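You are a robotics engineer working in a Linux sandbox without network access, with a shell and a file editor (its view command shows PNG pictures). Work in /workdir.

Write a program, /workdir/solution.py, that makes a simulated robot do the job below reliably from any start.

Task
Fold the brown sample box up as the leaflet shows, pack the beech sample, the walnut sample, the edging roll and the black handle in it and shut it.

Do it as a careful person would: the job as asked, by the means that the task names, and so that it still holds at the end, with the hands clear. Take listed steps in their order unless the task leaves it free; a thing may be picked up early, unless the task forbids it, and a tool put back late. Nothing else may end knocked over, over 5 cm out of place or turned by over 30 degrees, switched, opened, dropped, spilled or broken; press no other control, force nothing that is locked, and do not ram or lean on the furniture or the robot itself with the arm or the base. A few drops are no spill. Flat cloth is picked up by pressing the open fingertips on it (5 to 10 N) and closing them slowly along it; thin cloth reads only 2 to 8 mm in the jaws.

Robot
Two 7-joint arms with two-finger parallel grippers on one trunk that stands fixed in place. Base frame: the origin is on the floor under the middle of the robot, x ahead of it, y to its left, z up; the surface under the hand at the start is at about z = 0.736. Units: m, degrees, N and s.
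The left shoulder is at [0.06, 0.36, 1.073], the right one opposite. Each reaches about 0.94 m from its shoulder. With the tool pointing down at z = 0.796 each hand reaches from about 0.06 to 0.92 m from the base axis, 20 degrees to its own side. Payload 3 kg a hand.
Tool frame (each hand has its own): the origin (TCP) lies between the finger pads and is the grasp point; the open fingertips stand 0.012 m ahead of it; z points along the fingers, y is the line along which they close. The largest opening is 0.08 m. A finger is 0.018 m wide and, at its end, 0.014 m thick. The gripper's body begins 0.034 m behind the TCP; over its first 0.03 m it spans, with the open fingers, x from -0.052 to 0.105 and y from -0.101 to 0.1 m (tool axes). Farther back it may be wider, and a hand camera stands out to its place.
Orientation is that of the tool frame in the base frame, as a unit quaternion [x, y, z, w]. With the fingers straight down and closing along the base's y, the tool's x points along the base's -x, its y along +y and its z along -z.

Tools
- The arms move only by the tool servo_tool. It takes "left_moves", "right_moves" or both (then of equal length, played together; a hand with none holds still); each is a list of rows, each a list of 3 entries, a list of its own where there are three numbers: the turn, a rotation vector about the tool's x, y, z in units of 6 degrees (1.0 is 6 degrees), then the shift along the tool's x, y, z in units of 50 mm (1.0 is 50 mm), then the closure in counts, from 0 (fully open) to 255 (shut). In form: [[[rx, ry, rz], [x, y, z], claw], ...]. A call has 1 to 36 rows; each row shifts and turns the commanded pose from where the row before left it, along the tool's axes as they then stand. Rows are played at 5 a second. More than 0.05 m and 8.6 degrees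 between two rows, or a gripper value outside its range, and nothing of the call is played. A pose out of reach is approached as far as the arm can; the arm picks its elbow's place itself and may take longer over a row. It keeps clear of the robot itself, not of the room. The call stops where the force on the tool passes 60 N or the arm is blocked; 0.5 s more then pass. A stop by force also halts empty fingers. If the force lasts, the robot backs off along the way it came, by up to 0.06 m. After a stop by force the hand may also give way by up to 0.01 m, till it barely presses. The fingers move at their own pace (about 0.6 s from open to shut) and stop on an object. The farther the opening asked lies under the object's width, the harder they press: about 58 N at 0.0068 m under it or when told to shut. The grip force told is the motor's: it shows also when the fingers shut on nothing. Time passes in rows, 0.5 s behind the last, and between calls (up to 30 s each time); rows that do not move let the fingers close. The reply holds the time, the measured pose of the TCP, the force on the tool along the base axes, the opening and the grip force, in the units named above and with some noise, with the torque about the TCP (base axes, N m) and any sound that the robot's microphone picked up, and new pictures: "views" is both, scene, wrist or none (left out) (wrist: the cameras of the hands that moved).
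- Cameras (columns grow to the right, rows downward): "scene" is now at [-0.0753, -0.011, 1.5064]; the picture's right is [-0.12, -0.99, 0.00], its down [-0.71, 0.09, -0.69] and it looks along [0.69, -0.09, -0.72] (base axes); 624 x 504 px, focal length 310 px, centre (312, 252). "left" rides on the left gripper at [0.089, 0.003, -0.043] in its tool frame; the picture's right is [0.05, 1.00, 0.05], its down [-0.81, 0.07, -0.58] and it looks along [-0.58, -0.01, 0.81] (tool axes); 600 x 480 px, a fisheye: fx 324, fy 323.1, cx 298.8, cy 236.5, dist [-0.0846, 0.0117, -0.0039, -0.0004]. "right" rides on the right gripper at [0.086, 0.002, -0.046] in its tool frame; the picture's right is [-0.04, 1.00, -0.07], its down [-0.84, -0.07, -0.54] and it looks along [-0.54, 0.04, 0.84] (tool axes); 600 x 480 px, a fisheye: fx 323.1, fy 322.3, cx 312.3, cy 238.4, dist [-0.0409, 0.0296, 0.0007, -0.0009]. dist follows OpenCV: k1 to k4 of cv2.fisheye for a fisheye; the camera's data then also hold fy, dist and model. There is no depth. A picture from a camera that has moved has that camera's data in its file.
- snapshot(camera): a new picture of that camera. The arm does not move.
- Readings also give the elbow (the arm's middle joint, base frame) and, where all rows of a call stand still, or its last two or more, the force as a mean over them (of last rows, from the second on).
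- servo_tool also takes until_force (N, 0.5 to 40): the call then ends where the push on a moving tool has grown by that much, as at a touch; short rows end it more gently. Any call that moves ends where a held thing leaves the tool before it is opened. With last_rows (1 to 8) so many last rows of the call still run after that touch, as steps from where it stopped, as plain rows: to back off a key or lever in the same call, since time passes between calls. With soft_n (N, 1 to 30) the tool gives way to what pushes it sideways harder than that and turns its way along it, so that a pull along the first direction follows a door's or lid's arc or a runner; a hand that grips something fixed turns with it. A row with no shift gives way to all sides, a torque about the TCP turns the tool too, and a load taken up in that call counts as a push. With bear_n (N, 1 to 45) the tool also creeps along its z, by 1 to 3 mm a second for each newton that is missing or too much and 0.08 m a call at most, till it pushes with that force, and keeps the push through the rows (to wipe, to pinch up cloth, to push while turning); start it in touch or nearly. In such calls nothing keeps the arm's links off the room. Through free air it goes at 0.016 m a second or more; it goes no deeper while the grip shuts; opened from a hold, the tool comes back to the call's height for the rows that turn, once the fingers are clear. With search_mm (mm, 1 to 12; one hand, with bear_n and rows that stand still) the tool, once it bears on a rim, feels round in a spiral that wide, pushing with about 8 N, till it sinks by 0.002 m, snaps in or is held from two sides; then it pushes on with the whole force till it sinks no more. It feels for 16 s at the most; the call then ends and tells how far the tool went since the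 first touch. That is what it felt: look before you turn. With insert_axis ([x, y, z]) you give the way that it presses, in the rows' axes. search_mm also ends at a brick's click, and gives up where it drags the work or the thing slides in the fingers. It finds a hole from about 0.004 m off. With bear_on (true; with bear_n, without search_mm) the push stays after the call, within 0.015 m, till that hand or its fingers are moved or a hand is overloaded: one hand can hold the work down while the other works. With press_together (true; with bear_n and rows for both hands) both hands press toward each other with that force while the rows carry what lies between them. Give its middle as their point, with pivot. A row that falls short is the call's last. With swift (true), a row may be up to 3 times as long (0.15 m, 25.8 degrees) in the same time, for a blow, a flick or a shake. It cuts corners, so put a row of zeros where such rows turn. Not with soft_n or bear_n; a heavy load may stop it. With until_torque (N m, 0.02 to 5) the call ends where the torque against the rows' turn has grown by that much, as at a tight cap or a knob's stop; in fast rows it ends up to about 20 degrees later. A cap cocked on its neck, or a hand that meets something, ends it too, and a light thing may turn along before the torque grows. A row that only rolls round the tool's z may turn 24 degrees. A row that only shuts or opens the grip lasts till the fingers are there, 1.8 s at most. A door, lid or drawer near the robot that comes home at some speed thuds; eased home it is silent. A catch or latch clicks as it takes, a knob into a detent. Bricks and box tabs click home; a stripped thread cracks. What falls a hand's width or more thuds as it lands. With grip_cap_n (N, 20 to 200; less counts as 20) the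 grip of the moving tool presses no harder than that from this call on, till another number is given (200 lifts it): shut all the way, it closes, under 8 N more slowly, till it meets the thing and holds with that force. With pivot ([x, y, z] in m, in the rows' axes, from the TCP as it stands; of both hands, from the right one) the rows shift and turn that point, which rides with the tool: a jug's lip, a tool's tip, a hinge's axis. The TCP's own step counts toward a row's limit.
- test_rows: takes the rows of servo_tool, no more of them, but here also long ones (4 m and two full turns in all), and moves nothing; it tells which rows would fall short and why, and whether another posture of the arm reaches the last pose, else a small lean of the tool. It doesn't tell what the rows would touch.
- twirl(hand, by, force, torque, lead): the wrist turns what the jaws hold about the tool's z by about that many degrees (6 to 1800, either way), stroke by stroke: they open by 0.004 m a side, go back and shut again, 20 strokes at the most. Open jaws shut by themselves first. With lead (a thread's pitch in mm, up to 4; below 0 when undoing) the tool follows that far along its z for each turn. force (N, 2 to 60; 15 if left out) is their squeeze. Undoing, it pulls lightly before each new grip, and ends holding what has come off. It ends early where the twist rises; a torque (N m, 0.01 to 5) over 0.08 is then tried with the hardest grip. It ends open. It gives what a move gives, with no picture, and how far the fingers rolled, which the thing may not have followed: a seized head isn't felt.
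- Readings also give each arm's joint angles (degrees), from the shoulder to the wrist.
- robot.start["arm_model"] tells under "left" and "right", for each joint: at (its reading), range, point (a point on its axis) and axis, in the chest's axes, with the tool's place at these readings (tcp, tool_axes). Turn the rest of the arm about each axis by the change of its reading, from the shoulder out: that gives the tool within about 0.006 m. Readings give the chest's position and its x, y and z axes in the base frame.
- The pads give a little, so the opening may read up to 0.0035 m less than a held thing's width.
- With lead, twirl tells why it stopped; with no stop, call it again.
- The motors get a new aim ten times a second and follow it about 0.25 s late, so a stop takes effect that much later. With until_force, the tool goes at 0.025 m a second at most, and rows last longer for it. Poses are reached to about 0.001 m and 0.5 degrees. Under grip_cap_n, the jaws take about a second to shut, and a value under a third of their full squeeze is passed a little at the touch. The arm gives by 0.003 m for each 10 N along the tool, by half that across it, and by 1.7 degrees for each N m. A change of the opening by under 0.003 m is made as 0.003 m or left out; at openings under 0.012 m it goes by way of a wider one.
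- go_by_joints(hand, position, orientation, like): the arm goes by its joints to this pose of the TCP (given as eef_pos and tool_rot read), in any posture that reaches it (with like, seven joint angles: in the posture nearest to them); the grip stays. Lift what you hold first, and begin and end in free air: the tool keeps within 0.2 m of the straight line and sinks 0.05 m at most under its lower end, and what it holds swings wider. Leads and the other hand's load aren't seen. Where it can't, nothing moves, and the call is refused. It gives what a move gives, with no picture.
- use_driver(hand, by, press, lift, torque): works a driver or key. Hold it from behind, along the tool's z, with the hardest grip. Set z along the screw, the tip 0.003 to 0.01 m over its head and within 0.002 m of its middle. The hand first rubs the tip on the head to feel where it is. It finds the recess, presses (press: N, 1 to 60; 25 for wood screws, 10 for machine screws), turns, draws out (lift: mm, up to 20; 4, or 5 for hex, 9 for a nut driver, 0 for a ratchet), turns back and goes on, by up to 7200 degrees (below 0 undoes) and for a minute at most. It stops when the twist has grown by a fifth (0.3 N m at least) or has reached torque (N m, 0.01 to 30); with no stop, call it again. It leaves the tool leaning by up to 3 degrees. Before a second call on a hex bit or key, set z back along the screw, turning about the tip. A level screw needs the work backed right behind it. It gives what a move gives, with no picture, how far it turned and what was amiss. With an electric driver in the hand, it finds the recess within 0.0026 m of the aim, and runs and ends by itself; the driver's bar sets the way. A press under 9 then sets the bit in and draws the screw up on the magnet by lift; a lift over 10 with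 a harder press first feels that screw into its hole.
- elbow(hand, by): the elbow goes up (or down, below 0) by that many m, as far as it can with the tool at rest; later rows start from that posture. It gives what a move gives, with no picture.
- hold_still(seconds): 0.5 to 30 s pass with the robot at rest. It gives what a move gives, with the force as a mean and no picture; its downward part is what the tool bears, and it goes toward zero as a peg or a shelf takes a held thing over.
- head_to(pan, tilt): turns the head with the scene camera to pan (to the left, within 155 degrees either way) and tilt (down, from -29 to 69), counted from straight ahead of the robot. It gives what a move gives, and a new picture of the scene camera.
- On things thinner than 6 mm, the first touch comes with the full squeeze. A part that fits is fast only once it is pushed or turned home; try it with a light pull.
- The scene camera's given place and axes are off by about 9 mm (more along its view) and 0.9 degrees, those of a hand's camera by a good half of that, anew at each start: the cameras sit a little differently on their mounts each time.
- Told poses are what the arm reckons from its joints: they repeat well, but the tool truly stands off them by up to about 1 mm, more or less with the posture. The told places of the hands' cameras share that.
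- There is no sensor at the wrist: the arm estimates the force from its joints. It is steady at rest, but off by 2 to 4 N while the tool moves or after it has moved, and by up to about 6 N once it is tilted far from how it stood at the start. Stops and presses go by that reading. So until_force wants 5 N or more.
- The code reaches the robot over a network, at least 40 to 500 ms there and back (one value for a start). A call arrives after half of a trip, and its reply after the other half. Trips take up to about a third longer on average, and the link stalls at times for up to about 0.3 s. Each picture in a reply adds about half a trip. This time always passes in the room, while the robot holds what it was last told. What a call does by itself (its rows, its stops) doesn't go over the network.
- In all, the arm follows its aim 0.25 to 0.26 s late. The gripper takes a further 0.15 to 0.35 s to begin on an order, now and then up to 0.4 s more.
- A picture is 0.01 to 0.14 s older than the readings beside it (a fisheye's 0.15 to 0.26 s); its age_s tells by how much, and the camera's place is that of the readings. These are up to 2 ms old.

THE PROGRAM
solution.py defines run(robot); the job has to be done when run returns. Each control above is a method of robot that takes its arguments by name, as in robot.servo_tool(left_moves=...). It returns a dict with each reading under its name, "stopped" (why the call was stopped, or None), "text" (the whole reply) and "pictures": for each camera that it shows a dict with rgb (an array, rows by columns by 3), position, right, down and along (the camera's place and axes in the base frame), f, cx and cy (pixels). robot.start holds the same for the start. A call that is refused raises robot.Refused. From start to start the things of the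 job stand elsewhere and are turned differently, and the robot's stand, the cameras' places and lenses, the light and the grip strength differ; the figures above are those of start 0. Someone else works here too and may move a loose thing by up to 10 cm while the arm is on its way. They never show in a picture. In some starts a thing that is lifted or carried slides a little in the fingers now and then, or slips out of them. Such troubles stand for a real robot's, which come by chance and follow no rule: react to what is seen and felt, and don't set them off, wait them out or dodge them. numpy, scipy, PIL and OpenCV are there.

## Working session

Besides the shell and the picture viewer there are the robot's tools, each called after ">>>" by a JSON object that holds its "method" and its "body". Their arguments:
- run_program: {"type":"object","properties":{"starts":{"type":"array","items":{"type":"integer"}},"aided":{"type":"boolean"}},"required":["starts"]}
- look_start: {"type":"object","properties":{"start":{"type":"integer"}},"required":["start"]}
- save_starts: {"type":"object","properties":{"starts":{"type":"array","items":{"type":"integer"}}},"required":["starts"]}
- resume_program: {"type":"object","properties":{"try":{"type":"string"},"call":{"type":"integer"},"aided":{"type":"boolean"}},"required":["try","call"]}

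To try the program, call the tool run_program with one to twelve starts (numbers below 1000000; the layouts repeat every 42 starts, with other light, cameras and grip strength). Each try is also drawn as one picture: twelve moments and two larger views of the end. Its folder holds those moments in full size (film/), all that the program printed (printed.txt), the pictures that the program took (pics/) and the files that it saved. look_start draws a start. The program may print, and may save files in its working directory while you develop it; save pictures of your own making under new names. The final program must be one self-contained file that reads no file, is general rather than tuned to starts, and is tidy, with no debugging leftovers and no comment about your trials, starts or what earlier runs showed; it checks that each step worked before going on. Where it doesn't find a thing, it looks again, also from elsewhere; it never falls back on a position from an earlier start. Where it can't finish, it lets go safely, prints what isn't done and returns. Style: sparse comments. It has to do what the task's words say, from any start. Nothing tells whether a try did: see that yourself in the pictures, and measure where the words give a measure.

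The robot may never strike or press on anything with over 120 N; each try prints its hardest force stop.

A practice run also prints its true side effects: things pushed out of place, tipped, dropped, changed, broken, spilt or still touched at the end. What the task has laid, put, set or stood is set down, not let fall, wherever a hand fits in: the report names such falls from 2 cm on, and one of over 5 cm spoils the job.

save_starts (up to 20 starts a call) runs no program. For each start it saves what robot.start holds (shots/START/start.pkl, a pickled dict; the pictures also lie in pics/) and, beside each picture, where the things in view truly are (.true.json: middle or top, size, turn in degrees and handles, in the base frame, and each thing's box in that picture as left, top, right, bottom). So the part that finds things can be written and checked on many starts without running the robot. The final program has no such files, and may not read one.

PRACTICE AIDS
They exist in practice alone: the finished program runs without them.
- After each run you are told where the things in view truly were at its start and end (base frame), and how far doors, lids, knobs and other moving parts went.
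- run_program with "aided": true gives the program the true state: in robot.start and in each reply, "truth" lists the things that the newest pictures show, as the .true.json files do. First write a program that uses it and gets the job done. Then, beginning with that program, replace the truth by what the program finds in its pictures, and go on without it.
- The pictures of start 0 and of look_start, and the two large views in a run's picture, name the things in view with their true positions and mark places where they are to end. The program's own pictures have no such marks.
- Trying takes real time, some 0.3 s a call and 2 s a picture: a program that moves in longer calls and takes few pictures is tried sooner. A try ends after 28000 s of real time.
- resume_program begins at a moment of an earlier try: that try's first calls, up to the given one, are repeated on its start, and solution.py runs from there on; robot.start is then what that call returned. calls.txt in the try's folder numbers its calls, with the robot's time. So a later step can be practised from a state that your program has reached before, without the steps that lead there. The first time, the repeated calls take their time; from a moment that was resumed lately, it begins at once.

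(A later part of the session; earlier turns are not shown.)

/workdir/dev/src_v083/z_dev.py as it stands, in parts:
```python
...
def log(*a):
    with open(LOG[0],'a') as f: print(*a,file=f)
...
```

>>> {"method": "run_program", "body": {"starts": [300,301,302,303,304,305,306,307,308,309], "aided": true}}

```text
start 300: the program ran to its end; ended at 1183 s after 683 calls; force stops 0; side effects: beech sample was let fall 4 cm into its place; picture: runs/098_start300/film.png
truly, at the start (base frame, m): brown sample box middle [0.676, 0.177, 0.738], turned 33.0 degrees; beech sample middle [0.817, -0.293, 0.745], turned 107.0 degrees; brown sample box inside top [0.675, 0.178, 0.74], turned 33.0 degrees; walnut sample middle [0.562, -0.114, 0.745], turned 150.0 degrees; edging roll middle [0.767, -0.17, 0.747], turned 13.0 degrees; black handle middle [0.481, -0.233, 0.743], turned -88.0 degrees; brown sample box back wall middle [0.618, 0.266, 0.738], turned to -0.0 degrees (shut 90.0, open 0.0); brown sample box left back ear middle [0.525, 0.205, 0.738], turned to 0.0 degrees (shut 90.0, open 0.0); brown sample box right back ear middle [0.711, 0.326, 0.738], turned to 0.0 degrees (shut 90.0, open 0.0); brown sample box lid middle [0.563, 0.351, 0.738], turned to 0.0 degrees (shut 90.0, open 0.0); brown sample box left side middle [0.583, 0.116, 0.738], turned to 0.0 degrees (shut 90.0, open 0.0); brown sample box right side middle [0.769, 0.238, 0.738], turned to 0.0 degrees (shut 90.0, open 0.0); brown sample box left lid wing middle [0.477, 0.298, 0.738], turned to 0.0 degrees (shut 90.0, open 0.0); brown sample box right lid wing middle [0.646, 0.408, 0.738], turned to 0.0 degrees (shut 90.0, open 0.0); brown sample box front wall middle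 [0.734, 0.088, 0.738], turned to -0.0 degrees (shut 90.0, open 0.0); brown sample box wall top middle [0.749, 0.064, 0.738], turned to -0.0 degrees (shut 90.0, open 0.0)
truly, at the end (base frame, m): aerial coupler middle [0.476, -0.541, 0.756], turned -96.0 degrees; large grommet cover middle [0.545, -0.561, 0.755], turned -96.0 degrees; large grommet middle [0.629, -0.57, 0.752], turned -96.0 degrees
truly, parts that move: brown sample box back wall turns from 90 (shut) to 0 (open) degrees: -0 at the start, -1.4 to 90.5 on the way, 87.4 at the end; brown sample box left back ear turns from 90 (shut) to 0 (open) degrees: 0 at the start, -53.9 to 152.4 on the way, 89.4 at the end; brown sample box right back ear turns from 90 (shut) to 0 (open) degrees: 0 at the start, -48.6 to 152.6 on the way, 89.5 at the end; brown sample box lid turns from 90 (shut) to 0 (open) degrees: 0 at the start, -1.2 to 92.3 on the way, 92.3 at the end; brown sample box left side turns from 90 (shut) to 0 (open) degrees: 0 at the start, 0 to 153.3 on the way, 90.3 at the end; brown sample box right side turns from 90 (shut) to 0 (open) degrees: 0 at the start, 0 to 151.8 on the way, 91.2 at the end; brown sample box left lid wing turns from 90 (shut) to 0 (open) degrees: 0 at the start, 0 to 157.5 on the way, 93.1 at the end; brown sample box right lid wing turns from 90 (shut) to 0 (open) degrees: 0 at the start, 0 to 156.7 on the way, 92.7 at the end

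start 301: the program ran to its end; ended at 1201 s after 644 calls; force stops 0; side effects: none; picture: runs/098_start301/film.png
truly, at the start (base frame, m): brown sample box middle [0.569, 0.203, 0.751], turned 99.0 degrees; beech sample middle [0.769, -0.117, 0.759], turned -88.0 degrees; brown sample box inside top [0.567, 0.203, 0.752], turned 99.0 degrees; walnut sample middle [0.618, -0.124, 0.759], turned -23.0 degrees; edging roll middle [0.514, -0.207, 0.759], turned 138.0 degrees; black handle middle [0.734, -0.243, 0.756], turned 36.0 degrees; brown sample box front wall middle [0.674, 0.22, 0.751], turned to -0.0 degrees (shut 90.0, open 0.0); brown sample box left side middle [0.587, 0.093, 0.751], turned to 0.0 degrees (shut 90.0, open 0.0); brown sample box wall top middle [0.701, 0.225, 0.751], turned to -0.0 degrees (shut 90.0, open 0.0); brown sample box right side middle [0.551, 0.313, 0.751], turned to 0.0 degrees (shut 90.0, open 0.0); brown sample box left front ear middle [0.693, 0.111, 0.751], turned to -0.0 degrees (shut 90.0, open 0.0); brown sample box back wall middle [0.464, 0.186, 0.751], turned to -0.0 degrees (shut 90.0, open 0.0); brown sample box inner wall middle [0.728, 0.229, 0.751], turned to 0.0 degrees (shut 90.0, open 0.0); brown sample box right front ear middle [0.657, 0.33, 0.751], turned to -0.0 degrees (shut 90.0, open 0.0); brown sample box left back ear middle [0.482, 0.077, 0.751], turned to 0.0 degrees (shut 90.0, open 0.0); brown sample box right back ear middle [0.446, 0.296, 0.751], turned to 0.0 degrees (shut 90.0, open 0.0)
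truly, at the end (base frame, m): brown sample box middle [0.544, 0.05, 0.751], turned 9.0 degrees; beech sample middle [0.529, 0.087, 0.762], turned 12.0 degrees; brown sample box inside top [0.543, 0.052, 0.752], turned 9.0 degrees; walnut sample middle [0.549, 0.019, 0.762], turned 11.0 degrees; black handle middle [0.491, 0.022, 0.759], turned 90.0 degrees; aerial coupler middle [0.444, -0.504, 0.768], turned -97.0 degrees; large grommet cover middle [0.512, -0.524, 0.767], turned -97.0 degrees; large grommet middle [0.596, -0.533, 0.764], turned -97.0 degrees
truly, parts that move: brown sample box front wall turns from 90 (shut) to 0 (open) degrees: -0 at the start, -0 to 90.9 on the way, 89.4 at the end; brown sample box left side turns from 90 (shut) to 0 (open) degrees: 0 at the start, 0 to 154.5 on the way, 91.2 at the end; brown sample box wall top turns from 90 (shut) to 0 (open) degrees: -0 at the start, -0 to 97.8 on the way, 90.4 at the end; brown sample box right side turns from 90 (shut) to 0 (open) degrees: 0 at the start, 0 to 153.2 on the way, 91.5 at the end; brown sample box left front ear turns from 90 (shut) to 0 (open) degrees: -0 at the start, -58.3 to 149.1 on the way, 89.6 at the end; brown sample box back wall turns from 90 (shut) to 0 (open) degrees: -0 at the start, -1.3 to 90.6 on the way, 87.5 at the end; brown sample box inner wall turns from 90 (shut) to 0 (open) degrees: 0 at the start, 0 to 110.8 on the way, 88.8 at the end; brown sample box right front ear turns from 90 (shut) to 0 (open) degrees: -0 at the start, -53.5 to 149.4 on the way, 89.6 at the end

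start 302: the program ran to its end; ended at 1210 s after 714 calls; force stops 0; side effects: none; picture: runs/098_start302/film.png
truly, at the start (base frame, m): brown sample box middle [0.557, 0.146, 0.74], turned -15.0 degrees; beech sample middle [0.469, -0.07, 0.748], turned -36.0 degrees; brown sample box inside top [0.558, 0.147, 0.741], turned -15.0 degrees; walnut sample middle [0.768, 0.04, 0.748], turned 175.0 degrees; edging roll middle [0.647, -0.162, 0.748], turned 7.0 degrees; black handle middle [0.862, -0.009, 0.744], turned 60.0 degrees; brown sample box back wall middle [0.586, 0.248, 0.74], turned to -0.0 degrees (shut 90.0, open 0.0); brown sample box lid middle [0.612, 0.346, 0.74], turned to 0.0 degrees (shut 90.0, open 0.0); brown sample box right back ear middle [0.692, 0.218, 0.74], turned to 0.0 degrees (shut 90.0, open 0.0); brown sample box right lid wing middle [0.711, 0.322, 0.74], turned to 0.0 degrees (shut 90.0, open 0.0); brown sample box left lid wing middle [0.516, 0.375, 0.74], turned to 0.0 degrees (shut 90.0, open 0.0); brown sample box left back ear middle [0.478, 0.277, 0.74], turned to 0.0 degrees (shut 90.0, open 0.0); brown sample box lid flap middle [0.638, 0.438, 0.74], turned to 0.0 degrees (shut 90.0, open 0.0); brown sample box right side middle [0.664, 0.116, 0.74], turned to 0.0 degrees (shut 90.0, open 0.0); leaflet middle [0.922, 0.276, 0.871], turned -90.0 degrees; brown sample box left side middle [0.45, 0.175, 0.74], turned to 0.0 degrees (shut 90.0, open 0.0)
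truly, at the end (base frame, m): brown sample box middle [0.541, 0.055, 0.74], turned 10.0 degrees; walnut sample middle [0.548, 0.024, 0.751], turned -168.0 degrees; edging roll middle [0.583, 0.085, 0.751], turned -18.0 degrees; black handle middle [0.489, 0.025, 0.747], turned 94.0 degrees; aerial coupler middle [0.499, -0.431, 0.757], turned -91.0 degrees; large grommet cover middle [0.569, -0.444, 0.756], turned -91.0 degrees; large grommet middle [0.654, -0.445, 0.753], turned -91.0 degrees
truly, parts that move: brown sample box back wall turns from 90 (shut) to 0 (open) degrees: -0 at the start, -1.4 to 90.5 on the way, 87.4 at the end; brown sample box lid turns from 90 (shut) to 0 (open) degrees: 0 at the start, -2.2 to 92.2 on the way, 92.2 at the end; brown sample box right back ear turns from 90 (shut) to 0 (open) degrees: 0 at the start, -56.4 to 153.2 on the way, 89.5 at the end; brown sample box right lid wing turns from 90 (shut) to 0 (open) degrees: 0 at the start, 0 to 156.2 on the way, 92.1 at the end; brown sample box left lid wing turns from 90 (shut) to 0 (open) degrees: 0 at the start, 0 to 155.2 on the way, 91.5 at the end; brown sample box left back ear turns from 90 (shut) to 0 (open) degrees: 0 at the start, -50.4 to 153.9 on the way, 89.5 at the end; brown sample box lid flap turns from 90 (shut) to 0 (open) degrees: 0 at the start, -0.3 to 104.4 on the way, 87.4 at the end; brown sample box right side turns from 90 (shut) to 0 (open) degrees: 0 at the start, 0 to 154 on the way, 91.5 at the end

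start 303: the program ran to its end; ended at 1422 s after 723 calls; force stops 0; side effects: none; picture: runs/098_start303/film.png
truly, at the start (base frame, m): brown sample box middle [0.645, 0.31, 0.744], turned 20.0 degrees; beech sample middle [0.509, -0.046, 0.752], turned -12.0 degrees; brown sample box inside top [0.644, 0.312, 0.745], turned 20.0 degrees; walnut sample middle [0.672, -0.044, 0.752], turned -61.0 degrees; edging roll middle [0.493, 0.079, 0.751], turned 45.0 degrees; black handle middle [0.738, -0.127, 0.748], turned -166.0 degrees; brown sample box left back ear middle [0.504, 0.371, 0.744], turned to 0.0 degrees (shut 90.0, open 0.0); brown sample box back wall middle [0.608, 0.41, 0.744], turned to -0.0 degrees (shut 90.0, open 0.0); brown sample box left lid wing middle [0.477, 0.472, 0.744], turned to 0.0 degrees (shut 90.0, open 0.0); brown sample box lid middle [0.572, 0.504, 0.744], turned to 0.0 degrees (shut 90.0, open 0.0); brown sample box left side middle [0.54, 0.271, 0.744], turned to 0.0 degrees (shut 90.0, open 0.0); brown sample box right back ear middle [0.712, 0.448, 0.744], turned to 0.0 degrees (shut 90.0, open 0.0); brown sample box right lid wing middle [0.666, 0.542, 0.744], turned to 0.0 degrees (shut 90.0, open 0.0); brown sample box lid flap middle [0.539, 0.595, 0.744], turned to 0.0 degrees (shut 90.0, open 0.0); brown sample box right side middle [0.749, 0.349, 0.744], turned to 0.0 degrees (shut 90.0, open 0.0); aerial coupler middle [0.578, -0.41, 0.761], turned -84.0 degrees
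truly, at the end (base frame, m): aerial coupler middle [0.578, -0.41, 0.761], turned -84.0 degrees; large grommet cover middle [0.649, -0.415, 0.76], turned -84.0 degrees; large grommet middle [0.734, -0.406, 0.757], turned -84.0 degrees
truly, parts that move: brown sample box left back ear turns from 90 (shut) to 0 (open) degrees: 0 at the start, -39.4 to 152.9 on the way, 89.5 at the end; brown sample box back wall turns from 90 (shut) to 0 (open) degrees: -0 at the start, -1.3 to 90.5 on the way, 87.4 at the end; brown sample box left lid wing turns from 90 (shut) to 0 (open) degrees: 0 at the start, 0 to 154 on the way, 91.1 at the end; brown sample box lid turns from 90 (shut) to 0 (open) degrees: 0 at the start, -2.9 to 92.2 on the way, 92.2 at the end; brown sample box left side turns from 90 (shut) to 0 (open) degrees: 0 at the start, 0 to 149.4 on the way, 91.3 at the end; brown sample box right back ear turns from 90 (shut) to 0 (open) degrees: 0 at the start, -43.4 to 152.9 on the way, 89.5 at the end; brown sample box right lid wing turns from 90 (shut) to 0 (open) degrees: 0 at the start, 0 to 155.8 on the way, 92.2 at the end; brown sample box lid flap turns from 90 (shut) to 0 (open) degrees: 0 at the start, -0.1 to 106.1 on the way, 87.4 at the end

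start 304: the program ran to its end; ended at 1227 s after 672 calls; force stops 0; side effects: none; picture: runs/098_start304/film.png
truly, at the start (base frame, m): brown sample box middle [0.609, 0.009, 0.744], turned -3.0 degrees; beech sample middle [0.834, -0.131, 0.751], turned 177.0 degrees; brown sample box inside top [0.609, 0.011, 0.746], turned -3.0 degrees; walnut sample middle [0.712, -0.248, 0.751], turned 11.0 degrees; edging roll middle [0.826, -0.275, 0.752], turned -170.0 degrees; black handle middle [0.582, -0.337, 0.749], turned 31.0 degrees; brown sample box left back ear middle [0.504, 0.121, 0.744], turned to 0.0 degrees (shut 90.0, open 0.0); brown sample box back wall middle [0.615, 0.116, 0.744], turned to -0.0 degrees (shut 90.0, open 0.0); brown sample box left lid wing middle [0.52, 0.225, 0.744], turned to 0.0 degrees (shut 90.0, open 0.0); brown sample box left side middle [0.498, 0.015, 0.744], turned to 0.0 degrees (shut 90.0, open 0.0); brown sample box lid middle [0.621, 0.216, 0.744], turned to 0.0 degrees (shut 90.0, open 0.0); brown sample box right back ear middle [0.726, 0.109, 0.744], turned to 0.0 degrees (shut 90.0, open 0.0); brown sample box lid flap middle [0.626, 0.313, 0.744], turned to 0.0 degrees (shut 90.0, open 0.0); brown sample box right lid wing middle [0.722, 0.214, 0.744], turned to 0.0 degrees (shut 90.0, open 0.0); brown sample box left front ear middle [0.493, -0.092, 0.744], turned to -0.0 degrees (shut 90.0, open 0.0); brown sample box right side middle [0.72, 0.003, 0.744], turned to 0.0 degrees (shut 90.0, open 0.0)
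truly, at the end (base frame, m): brown sample box middle [0.544, 0.054, 0.744], turned 6.0 degrees; beech sample middle [0.531, 0.092, 0.754], turned -170.0 degrees; brown sample box inside top [0.544, 0.056, 0.746], turned 6.0 degrees; walnut sample middle [0.547, 0.023, 0.754], turned 8.0 degrees; edging roll middle [0.588, 0.082, 0.755], turned 161.0 degrees; black handle middle [0.489, 0.028, 0.752], turned 90.0 degrees; aerial coupler middle [0.579, -0.578, 0.761], turned -85.0 degrees; large grommet cover middle [0.649, -0.584, 0.76], turned -85.0 degrees; large grommet middle [0.734, -0.576, 0.757], turned -85.0 degrees
truly, parts that move: brown sample box left back ear turns from 90 (shut) to 0 (open) degrees: 0 at the start, -61.5 to 156.1 on the way, 89.5 at the end; brown sample box back wall turns from 90 (shut) to 0 (open) degrees: -0 at the start, -1.3 to 90.5 on the way, 87.4 at the end; brown sample box left lid wing turns from 90 (shut) to 0 (open) degrees: 0 at the start, 0 to 156.1 on the way, 91.4 at the end; brown sample box left side turns from 90 (shut) to 0 (open) degrees: 0 at the start, 0 to 155.5 on the way, 90.5 at the end; brown sample box lid turns from 90 (shut) to 0 (open) degrees: 0 at the start, -1.3 to 93.2 on the way, 93.2 at the end; brown sample box right back ear turns from 90 (shut) to 0 (open) degrees: 0 at the start, -55.9 to 154.8 on the way, 89.5 at the end; brown sample box lid flap turns from 90 (shut) to 0 (open) degrees: 0 at the start, -1.5 to 105.6 on the way, 86.5 at the end; brown sample box right lid wing turns from 90 (shut) to 0 (open) degrees: 0 at the start, 0 to 154.8 on the way, 90.9 at the end

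start 305: the program ran to its end; ended at 1258 s after 652 calls; force stops 0; side effects: none; picture: runs/098_start305/film.png
truly, at the start (base frame, m): brown sample box middle [0.554, 0.129, 0.743], turned 43.0 degrees; beech sample middle [0.719, -0.056, 0.751], turned 120.0 degrees; brown sample box inside top [0.553, 0.131, 0.745], turned 43.0 degrees; walnut sample middle [0.72, -0.28, 0.751], turned 1.0 degrees; edging roll middle [0.508, -0.219, 0.751], turned -124.0 degrees; black handle middle [0.536, -0.102, 0.748], turned 155.0 degrees; aerial coupler middle [0.594, -0.509, 0.761], turned -86.0 degrees; large grommet cover middle [0.665, -0.515, 0.76], turned -86.0 degrees; large grommet middle [0.75, -0.509, 0.757], turned -86.0 degrees; brown sample box right side middle [0.636, 0.205, 0.743], turned to 0.0 degrees (shut 90.0, open 0.0); brown sample box front wall middle [0.627, 0.052, 0.743], turned to -0.0 degrees (shut 90.0, open 0.0); brown sample box back wall middle [0.482, 0.207, 0.743], turned to -0.0 degrees (shut 90.0, open 0.0); brown sample box left side middle [0.473, 0.054, 0.743], turned to 0.0 degrees (shut 90.0, open 0.0); brown sample box wall top middle [0.646, 0.031, 0.743], turned to -0.0 degrees (shut 90.0, open 0.0); brown sample box right front ear middle [0.709, 0.126, 0.743], turned to -0.0 degrees (shut 90.0, open 0.0); brown sample box right back ear middle [0.563, 0.282, 0.743], turned to 0.0 degrees (shut 90.0, open 0.0)
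truly, at the end (base frame, m): aerial coupler middle [0.594, -0.509, 0.761], turned -86.0 degrees; large grommet cover middle [0.665, -0.515, 0.76], turned -86.0 degrees; large grommet middle [0.75, -0.509, 0.757], turned -86.0 degrees
truly, parts that move: brown sample box right side turns from 90 (shut) to 0 (open) degrees: 0 at the start, 0 to 153.4 on the way, 91.5 at the end; brown sample box front wall turns from 90 (shut) to 0 (open) degrees: -0 at the start, -1.2 to 91 on the way, 89.4 at the end; brown sample box back wall turns from 90 (shut) to 0 (open) degrees: -0 at the start, -1.3 to 90.5 on the way, 87.4 at the end; brown sample box left side turns from 90 (shut) to 0 (open) degrees: 0 at the start, 0 to 154 on the way, 90 at the end; brown sample box wall top turns from 90 (shut) to 0 (open) degrees: -0 at the start, -1.5 to 98 on the way, 90.3 at the end; brown sample box right front ear turns from 90 (shut) to 0 (open) degrees: -0 at the start, -54.3 to 146.8 on the way, 89.6 at the end; brown sample box right back ear turns from 90 (shut) to 0 (open) degrees: 0 at the start, -54.2 to 152 on the way, 89.5 at the end; brown sample box right lid wing turns from 90 (shut) to 0 (open) degrees: 0 at the start, 0 to 154.4 on the way, 91.3 at the end

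start 306: the program ran to its end; ended at 1256 s after 663 calls; force stops 1, the hardest at 60 N; side effects: none; picture: runs/098_start306/film.png
truly, at the start (base frame, m): brown sample box middle [0.607, 0.144, 0.739], turned 42.0 degrees; beech sample middle [0.77, -0.007, 0.747], turned 13.0 degrees; brown sample box inside top [0.606, 0.145, 0.74], turned 42.0 degrees; walnut sample middle [0.608, -0.181, 0.747], turned -31.0 degrees; edging roll middle [0.564, -0.061, 0.747], turned 0.0 degrees; black handle middle [0.77, -0.16, 0.743], turned -38.0 degrees; brown sample box back wall middle [0.535, 0.223, 0.739], turned to -0.0 degrees (shut 90.0, open 0.0); brown sample box right back ear middle [0.617, 0.297, 0.739], turned to 0.0 degrees (shut 90.0, open 0.0); brown sample box lid middle [0.467, 0.297, 0.739], turned to 0.0 degrees (shut 90.0, open 0.0); brown sample box right side middle [0.689, 0.219, 0.739], turned to 0.0 degrees (shut 90.0, open 0.0); brown sample box right lid wing middle [0.539, 0.368, 0.739], turned to 0.0 degrees (shut 90.0, open 0.0); brown sample box left back ear middle [0.454, 0.147, 0.739], turned to 0.0 degrees (shut 90.0, open 0.0); brown sample box left lid wing middle [0.39, 0.231, 0.739], turned to 0.0 degrees (shut 90.0, open 0.0); brown sample box left side middle [0.525, 0.069, 0.739], turned to 0.0 degrees (shut 90.0, open 0.0); brown sample box lid flap middle [0.402, 0.368, 0.739], turned to 0.0 degrees (shut 90.0, open 0.0); brown sample box front wall middle [0.679, 0.066, 0.739], turned to -0.0 degrees (shut 90.0, open 0.0)
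truly, at the end (base frame, m): brown sample box inside top [0.547, 0.06, 0.74], turned 9.0 degrees; aerial coupler middle [0.55, -0.494, 0.756], turned -91.0 degrees; large grommet cover middle [0.62, -0.507, 0.755], turned -91.0 degrees; large grommet middle [0.705, -0.508, 0.752], turned -91.0 degrees
truly, parts that move: brown sample box back wall turns from 90 (shut) to 0 (open) degrees: -0 at the start, -1.3 to 90.5 on the way, 87.4 at the end; brown sample box right back ear turns from 90 (shut) to 0 (open) degrees: 0 at the start, -60.4 to 154.5 on the way, 89.5 at the end; brown sample box lid turns from 90 (shut) to 0 (open) degrees: 0 at the start, -1.2 to 92.3 on the way, 92.3 at the end; brown sample box right side turns from 90 (shut) to 0 (open) degrees: 0 at the start, 0 to 155.2 on the way, 91.5 at the end; brown sample box right lid wing turns from 90 (shut) to 0 (open) degrees: 0 at the start, 0 to 155.4 on the way, 91.5 at the end; brown sample box left back ear turns from 90 (shut) to 0 (open) degrees: 0 at the start, -57.4 to 156.5 on the way, 89.4 at the end; brown sample box left lid wing turns from 90 (shut) to 0 (open) degrees: 0 at the start, 0 to 155.2 on the way, 90.6 at the end; brown sample box left side turns from 90 (shut) to 0 (open) degrees: 0 at the start, 0 to 154.3 on the way, 89.6 at the end

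start 307: the program ran to its end; ended at 1278 s after 655 calls; force stops 0; side effects: none; picture: runs/098_start307/film.png
truly, at the start (base frame, m): brown sample box middle [0.668, 0.215, 0.741], turned 109.0 degrees; beech sample middle [0.732, -0.202, 0.748], turned 134.0 degrees; brown sample box inside top [0.666, 0.215, 0.742], turned 109.0 degrees; walnut sample middle [0.73, -0.027, 0.748], turned -4.0 degrees; edging roll middle [0.586, -0.207, 0.748], turned 83.0 degrees; black handle middle [0.559, -0.042, 0.745], turned 88.0 degrees; brown sample box back wall middle [0.567, 0.181, 0.741], turned to -0.0 degrees (shut 90.0, open 0.0); brown sample box right side middle [0.633, 0.321, 0.741], turned to 0.0 degrees (shut 90.0, open 0.0); brown sample box right back ear middle [0.532, 0.287, 0.741], turned to 0.0 degrees (shut 90.0, open 0.0); brown sample box left side middle [0.703, 0.11, 0.741], turned to 0.0 degrees (shut 90.0, open 0.0); brown sample box front wall middle [0.769, 0.249, 0.741], turned to -0.0 degrees (shut 90.0, open 0.0); brown sample box left back ear middle [0.603, 0.076, 0.741], turned to 0.0 degrees (shut 90.0, open 0.0); brown sample box lid middle [0.472, 0.149, 0.741], turned to 0.0 degrees (shut 90.0, open 0.0); brown sample box right front ear middle [0.734, 0.355, 0.741], turned to -0.0 degrees (shut 90.0, open 0.0); brown sample box wall top middle [0.795, 0.258, 0.741], turned to -0.0 degrees (shut 90.0, open 0.0); brown sample box right lid wing middle [0.436, 0.244, 0.741], turned to 0.0 degrees (shut 90.0, open 0.0)
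truly, at the end (base frame, m): aerial coupler middle [0.57, -0.454, 0.758], turned -88.0 degrees; large grommet cover middle [0.641, -0.464, 0.757], turned -88.0 degrees; large grommet middle [0.725, -0.461, 0.754], turned -88.0 degrees
truly, parts that move: brown sample box back wall turns from 90 (shut) to 0 (open) degrees: -0 at the start, -1.3 to 90.5 on the way, 87.4 at the end; brown sample box right side turns from 90 (shut) to 0 (open) degrees: 0 at the start, 0 to 152.9 on the way, 91.5 at the end; brown sample box right back ear turns from 90 (shut) to 0 (open) degrees: 0 at the start, -52.5 to 152.8 on the way, 89.5 at the end; brown sample box left side turns from 90 (shut) to 0 (open) degrees: 0 at the start, 0 to 154.1 on the way, 90.3 at the end; brown sample box front wall turns from 90 (shut) to 0 (open) degrees: -0 at the start, -0 to 90.9 on the way, 89.4 at the end; brown sample box left back ear turns from 90 (shut) to 0 (open) degrees: 0 at the start, -56.6 to 152.1 on the way, 89.4 at the end; brown sample box lid turns from 90 (shut) to 0 (open) degrees: 0 at the start, -1.2 to 92 on the way, 92 at the end; brown sample box right front ear turns from 90 (shut) to 0 (open) degrees: -0 at the start, -52.5 to 145.6 on the way, 89.6 at the end

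start 308: the program ran to its end; ended at 1208 s after 682 calls; force stops 0; side effects: none; picture: runs/098_start308/film.png
truly, at the start (base frame, m): brown sample box middle [0.605, 0.275, 0.741], turned -17.0 degrees; beech sample middle [0.696, -0.026, 0.748], turned 70.0 degrees; brown sample box inside top [0.606, 0.277, 0.742], turned -17.0 degrees; walnut sample middle [0.761, -0.179, 0.748], turned -12.0 degrees; edging roll middle [0.525, -0.026, 0.749], turned -10.0 degrees; black handle middle [0.844, 0.087, 0.745], turned -67.0 degrees; brown sample box left side middle [0.499, 0.308, 0.741], turned to 0.0 degrees (shut 90.0, open 0.0); brown sample box front wall middle [0.574, 0.173, 0.741], turned to -0.0 degrees (shut 90.0, open 0.0); brown sample box left front ear middle [0.468, 0.205, 0.741], turned to -0.0 degrees (shut 90.0, open 0.0); brown sample box back wall middle [0.636, 0.377, 0.741], turned to -0.0 degrees (shut 90.0, open 0.0); brown sample box left back ear middle [0.53, 0.409, 0.741], turned to 0.0 degrees (shut 90.0, open 0.0); brown sample box wall top middle [0.566, 0.147, 0.741], turned to -0.0 degrees (shut 90.0, open 0.0); brown sample box right side middle [0.712, 0.243, 0.741], turned to 0.0 degrees (shut 90.0, open 0.0); brown sample box inner wall middle [0.558, 0.121, 0.741], turned to 0.0 degrees (shut 90.0, open 0.0); brown sample box right front ear middle [0.68, 0.14, 0.741], turned to -0.0 degrees (shut 90.0, open 0.0); brown sample box right back ear middle [0.742, 0.344, 0.741], turned to 0.0 degrees (shut 90.0, open 0.0)
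truly, at the end (base frame, m): brown sample box middle [0.547, 0.063, 0.741], turned 10.0 degrees; brown sample box inside top [0.547, 0.065, 0.742], turned 10.0 degrees; aerial coupler middle [0.571, -0.398, 0.758], turned -84.0 degrees; large grommet cover middle [0.642, -0.403, 0.757], turned -84.0 degrees; large grommet middle [0.726, -0.394, 0.754], turned -84.0 degrees
truly, parts that move: brown sample box left side turns from 90 (shut) to 0 (open) degrees: 0 at the start, 0 to 155.4 on the way, 90.5 at the end; brown sample box front wall turns from 90 (shut) to 0 (open) degrees: -0 at the start, -1.2 to 90.9 on the way, 89.4 at the end; brown sample box left front ear turns from 90 (shut) to 0 (open) degrees: -0 at the start, -60.8 to 147.4 on the way, 89.6 at the end; brown sample box back wall turns from 90 (shut) to 0 (open) degrees: -0 at the start, -1.4 to 90.5 on the way, 87.4 at the end; brown sample box left back ear turns from 90 (shut) to 0 (open) degrees: 0 at the start, -60.8 to 154.3 on the way, 89.5 at the end; brown sample box wall top turns from 90 (shut) to 0 (open) degrees: -0 at the start, -1.5 to 97.8 on the way, 90.2 at the end; brown sample box right side turns from 90 (shut) to 0 (open) degrees: 0 at the start, 0 to 152.6 on the way, 91.5 at the end; brown sample box inner wall turns from 90 (shut) to 0 (open) degrees: 0 at the start, -1.5 to 110.2 on the way, 89 at the end

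start 309: the program ran to its end; ended at 1424 s after 671 calls; force stops 0; side effects: none; picture: runs/098_start309/film.png
truly, at the start (base frame, m): brown sample box middle [0.558, 0.191, 0.742], turned -29.0 degrees; beech sample middle [0.653, -0.187, 0.749], turned -7.0 degrees; brown sample box inside top [0.558, 0.192, 0.743], turned -29.0 degrees; walnut sample middle [0.643, -0.276, 0.749], turned 162.0 degrees; edging roll middle [0.685, -0.089, 0.749], turned -175.0 degrees; black handle middle [0.718, -0.299, 0.746], turned -28.0 degrees; brown sample box right side middle [0.655, 0.137, 0.742], turned to 0.0 degrees (shut 90.0, open 0.0); brown sample box right back ear middle [0.706, 0.229, 0.742], turned to 0.0 degrees (shut 90.0, open 0.0); brown sample box back wall middle [0.609, 0.284, 0.742], turned to -0.0 degrees (shut 90.0, open 0.0); brown sample box right front ear middle [0.602, 0.043, 0.742], turned to -0.0 degrees (shut 90.0, open 0.0); brown sample box right lid wing middle [0.748, 0.326, 0.742], turned to 0.0 degrees (shut 90.0, open 0.0); brown sample box front wall middle [0.506, 0.098, 0.742], turned to -0.0 degrees (shut 90.0, open 0.0); leaflet middle [0.921, 0.149, 0.873], turned -102.0 degrees; brown sample box lid middle [0.658, 0.372, 0.742], turned to 0.0 degrees (shut 90.0, open 0.0); brown sample box wall top middle [0.492, 0.073, 0.742], turned to -0.0 degrees (shut 90.0, open 0.0); brown sample box left side middle [0.46, 0.245, 0.742], turned to 0.0 degrees (shut 90.0, open 0.0)
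truly, at the end (base frame, m): brown sample box middle [0.549, 0.073, 0.742], turned 10.0 degrees; beech sample middle [0.531, 0.141, 0.771], turned 20.0 degrees; brown sample box inside top [0.549, 0.074, 0.743], turned 10.0 degrees; walnut sample middle [0.643, -0.276, 0.749], turned 162.0 degrees; edging roll middle [0.721, -0.095, 0.749], turned 118.0 degrees; black handle middle [0.718, -0.299, 0.746], turned -28.0 degrees; aerial coupler middle [0.454, -0.513, 0.759], turned -96.0 degrees; large grommet cover middle [0.522, -0.532, 0.758], turned -96.0 degrees; brown sample box lid flap middle [0.507, 0.313, 0.88], turned to 59.3 degrees (shut 90.0, open 0.0); large grommet middle [0.607, -0.541, 0.755], turned -96.0 degrees; brown sample box lid middle [0.517, 0.253, 0.815], turned to -0.6 degrees (shut 90.0, open 0.0); brown sample box left lid wing middle [0.438, 0.231, 0.833], turned to 91.1 degrees (shut 90.0, open 0.0); brown sample box right lid wing middle [0.599, 0.259, 0.833], turned to 91.0 degrees (shut 90.0, open 0.0)
truly, parts that move: brown sample box right side turns from 90 (shut) to 0 (open) degrees: 0 at the start, 0 to 154.9 on the way, 91.6 at the end; brown sample box right back ear turns from 90 (shut) to 0 (open) degrees: 0 at the start, -59.3 to 154 on the way, 89.4 at the end; brown sample box back wall turns from 90 (shut) to 0 (open) degrees: -0 at the start, -1.4 to 41 on the way, 36.3 at the end; brown sample box right front ear turns from 90 (shut) to 0 (open) degrees: -0 at the start, -59.3 to 148.8 on the way, 89.6 at the end; brown sample box right lid wing turns from 90 (shut) to 0 (open) degrees: 0 at the start, 0 to 153.8 on the way, 91 at the end; brown sample box front wall turns from 90 (shut) to 0 (open) degrees: -0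 at the start, -0 to 90.9 on the way, 89.4 at the end; brown sample box lid turns from 90 (shut) to 0 (open) degrees: 0 at the start, -7 to 11.7 on the way, -0.6 at the end; brown sample box wall top turns from 90 (shut) to 0 (open) degrees: -0 at the start, -0 to 98.1 on the way, 90.4 at the end
```

```bash
cd /workdir && cat > dev/r <<'E'
#!/bin/bash
for d in $(ls -d /workdir/runs/*/ | tail -$1); do echo "== $(basename $d)"; grep -v 'held thing\|^real' $d/log.txt | sed -E 's/ (flap|wing.|lid)=[0-9]\/-?[0-9]\b//g; s/ q5\(-13[0-9], [0-9]+\)//; s/ back=3[0-9]\/3[0-9]//g' | grep -vE '^[0-9]+ .* c[0-9]+ t[0-9]+$|^0 .* z ' | cut -c1-170; done
E
chmod +x dev/r; dev/r 10
```

```text
== 098_start300
8 the front wall c295 t528 lock 24 top=90.3 ff38.5
9  the back wall c334 t602 q5(-140, 322)
  ! 369 look err [2.5 2.6 0.2]
  ! 469 look err [-3.2 -1.7  0.3]
12 g the lid flap c503 t913 flap=54/60
  ! 508 beech sample not seen
  ! 508 see beech sample err [-37.6 -70.7] 2
  ! 537 STOP row 4 (right hand): touch
   545 box moved [ -0.2 -40.7] 0.5
  ! 547 beech sample not seen
  ! 547 see beech sample err [-41.1  -8.8] 4
  ! 591 STOP row 4 (right hand): touch
  ! 615 STOP row 5 (right hand): touch
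  ! 622 look err [-3.3 -2.3  0.2]
  ! 624 see edging roll err [6.8 0.7] 0
  ! 647 look err [-2.9 -2.   0.2]
17 utting the box c683 t1182 shut True 92
== 098_start301
8 the front wall c268 t520 lock 24 top=90.4 ff27.3 grips(7, 243)
9  the back wall c306 t596 q5(-141, 294)
   499 box moved [ -5.1 -13.8] -0.7
  FAILED 501 the beech sample does not lie clear inside the box
  ! 554 STOP row 6 (right hand): touch
17 utting the box c644 t1200 shut True 180
== 098_start302
8 the front wall c338 t584 lock 24 top=90.8 ff36.7 grips(6, 313)
   569 box moved [ -6.  -10.8] 0.4
  FAILED 571 the beech sample does not lie clear inside the box
17 utting the box c714 t1208 shut True 180
== 098_start303
  ! 101 STOP row 6 (right hand): touch
8 the front wall c337 t658 lock 24 top=90.3 ff29.3 grips(7, 312)
  ! 366 right hand  row 7 (row 7: joint 5, 6 at its end (1 is at the shoulder); short by 0.009 m and 4.0 degrees)
  FAILED 366 a hand fell short of its aim
  ! 370 right hand  row 2 (row 2: joint 5, 6 at its end (1 is at the shoulder); short by 0.011 m and 1.0 degrees)
  ! 372 right hand  row 1 (row 1: joint 5, 6 at its end (1 is at the shoulder); short by 0.04 m and 5.0 degrees)
  ! 421 look err [0.  4.2 0.3]
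9  the back wall c422 t839 q5(-162, 372)
  ! 426 look err [-0.1  4.1  0.3]
12 g the lid flap c591 t1192 flap=54/59
   613 box moved [ 4.5 -9. ] 1.1
   687 box moved [-8.  -1.5] -0.6
  ! 721 look err [-2.3  2.9  0.4]
17 utting the box c723 t1421 shut True 180
== 098_start304
8 the front wall c293 t553 lock 24 top=90.2 ff25.5 grips(6, 268)
  ! 519 STOP row 5 (right hand): touch
   527 box moved [ -5.3 -10.8] -3.2
  FAILED 529 the beech sample does not lie clear inside the box
  ! 606 STOP row 6 (right hand): touch
17 utting the box c672 t1226 shut True 181
== 098_start305
8 the front wall c314 t607 lock 24 top=90.3 ff29.4 grips(6, 289)
12 g the lid flap c521 t1031 back=42/36 flap=54/60
17 utting the box c652 t1257 shut True 92
== 098_start306
  ! 83 STOP row 5 (right hand): the force on the tool passed its limit 
  ! 88 STOP row 6 (right hand): touch
  ! 78 clung 14
8 the front wall c322 t622 lock 22 top=91.2 ff27.5 grips(7, 299)
12 g the lid flap c532 t1035 flap=54/60
   555 box moved [-1.5 -8.3] -0.9
17 utting the box c663 t1255 shut True 92
== 098_start307
8 the front wall c314 t619 lock 24 top=90.0 ff30.9 grips(6, 289)
17 utting the box c655 t1277 shut True 92
== 098_start308
8 the front wall c339 t600 lock 24 top=90.2 ff31.4 grips(7, 314)
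9  the back wall c378 t678 q5(-140, 366)
12 g the lid flap c549 t995 flap=54/60
17 utting the box c682 t1207 shut True 92
== 098_start309
8 the front wall c294 t646 lock 25 top=90.4 ff23.8 grips(7, 268)
  ! 323 right hand  row 7 (row 7: joint 5, 6 at its end (1 is at the shoulder); short by 0.01 m and 4.0 degrees)
  FAILED 323 a hand fell short of its aim
  ! 327 right hand  row 2 (row 2: joint 5, 6 at its end (1 is at the shoulder); short by 0.011 m and 1.0 degrees)
  ! 329 right hand  row 1 (row 1: joint 5, 6 at its end (1 is at the shoulder); short by 0.04 m and 5.0 degrees)
   339 box moved [ 2.5 -8.9] 1.3
9  the back wall c379 t839 q5(-163, 328)
10  the lid wings c440 t978 wing-=14/11
12 g the lid flap c549 t1211 flap=54/59
  ! 564 STOP row 3 (right hand): touch
   571 box moved [  5.3 -30. ] -0.2
  ! 573 see beech sample err [ 8.5 -4.7] -10
  FAILED 573 the beech sample does not lie clear inside the box
  ! 602 look err [ 0.  -3.6  0.5]
  ! 607 beech sample not seen
  ! 607 see beech sample err [-23.7  -2.5] -10
  ! 621 search beech sample err [ 6.5 -9.8] -19
  FAILED 621 the beech sample cannot be reached
  FAILED 634 the beech sample could not be set aside
  FAILED 647 the beech sample could not be set aside
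  FAILED 660 the beech sample could not be set aside
FAILED the beech sample could not be set aside
```

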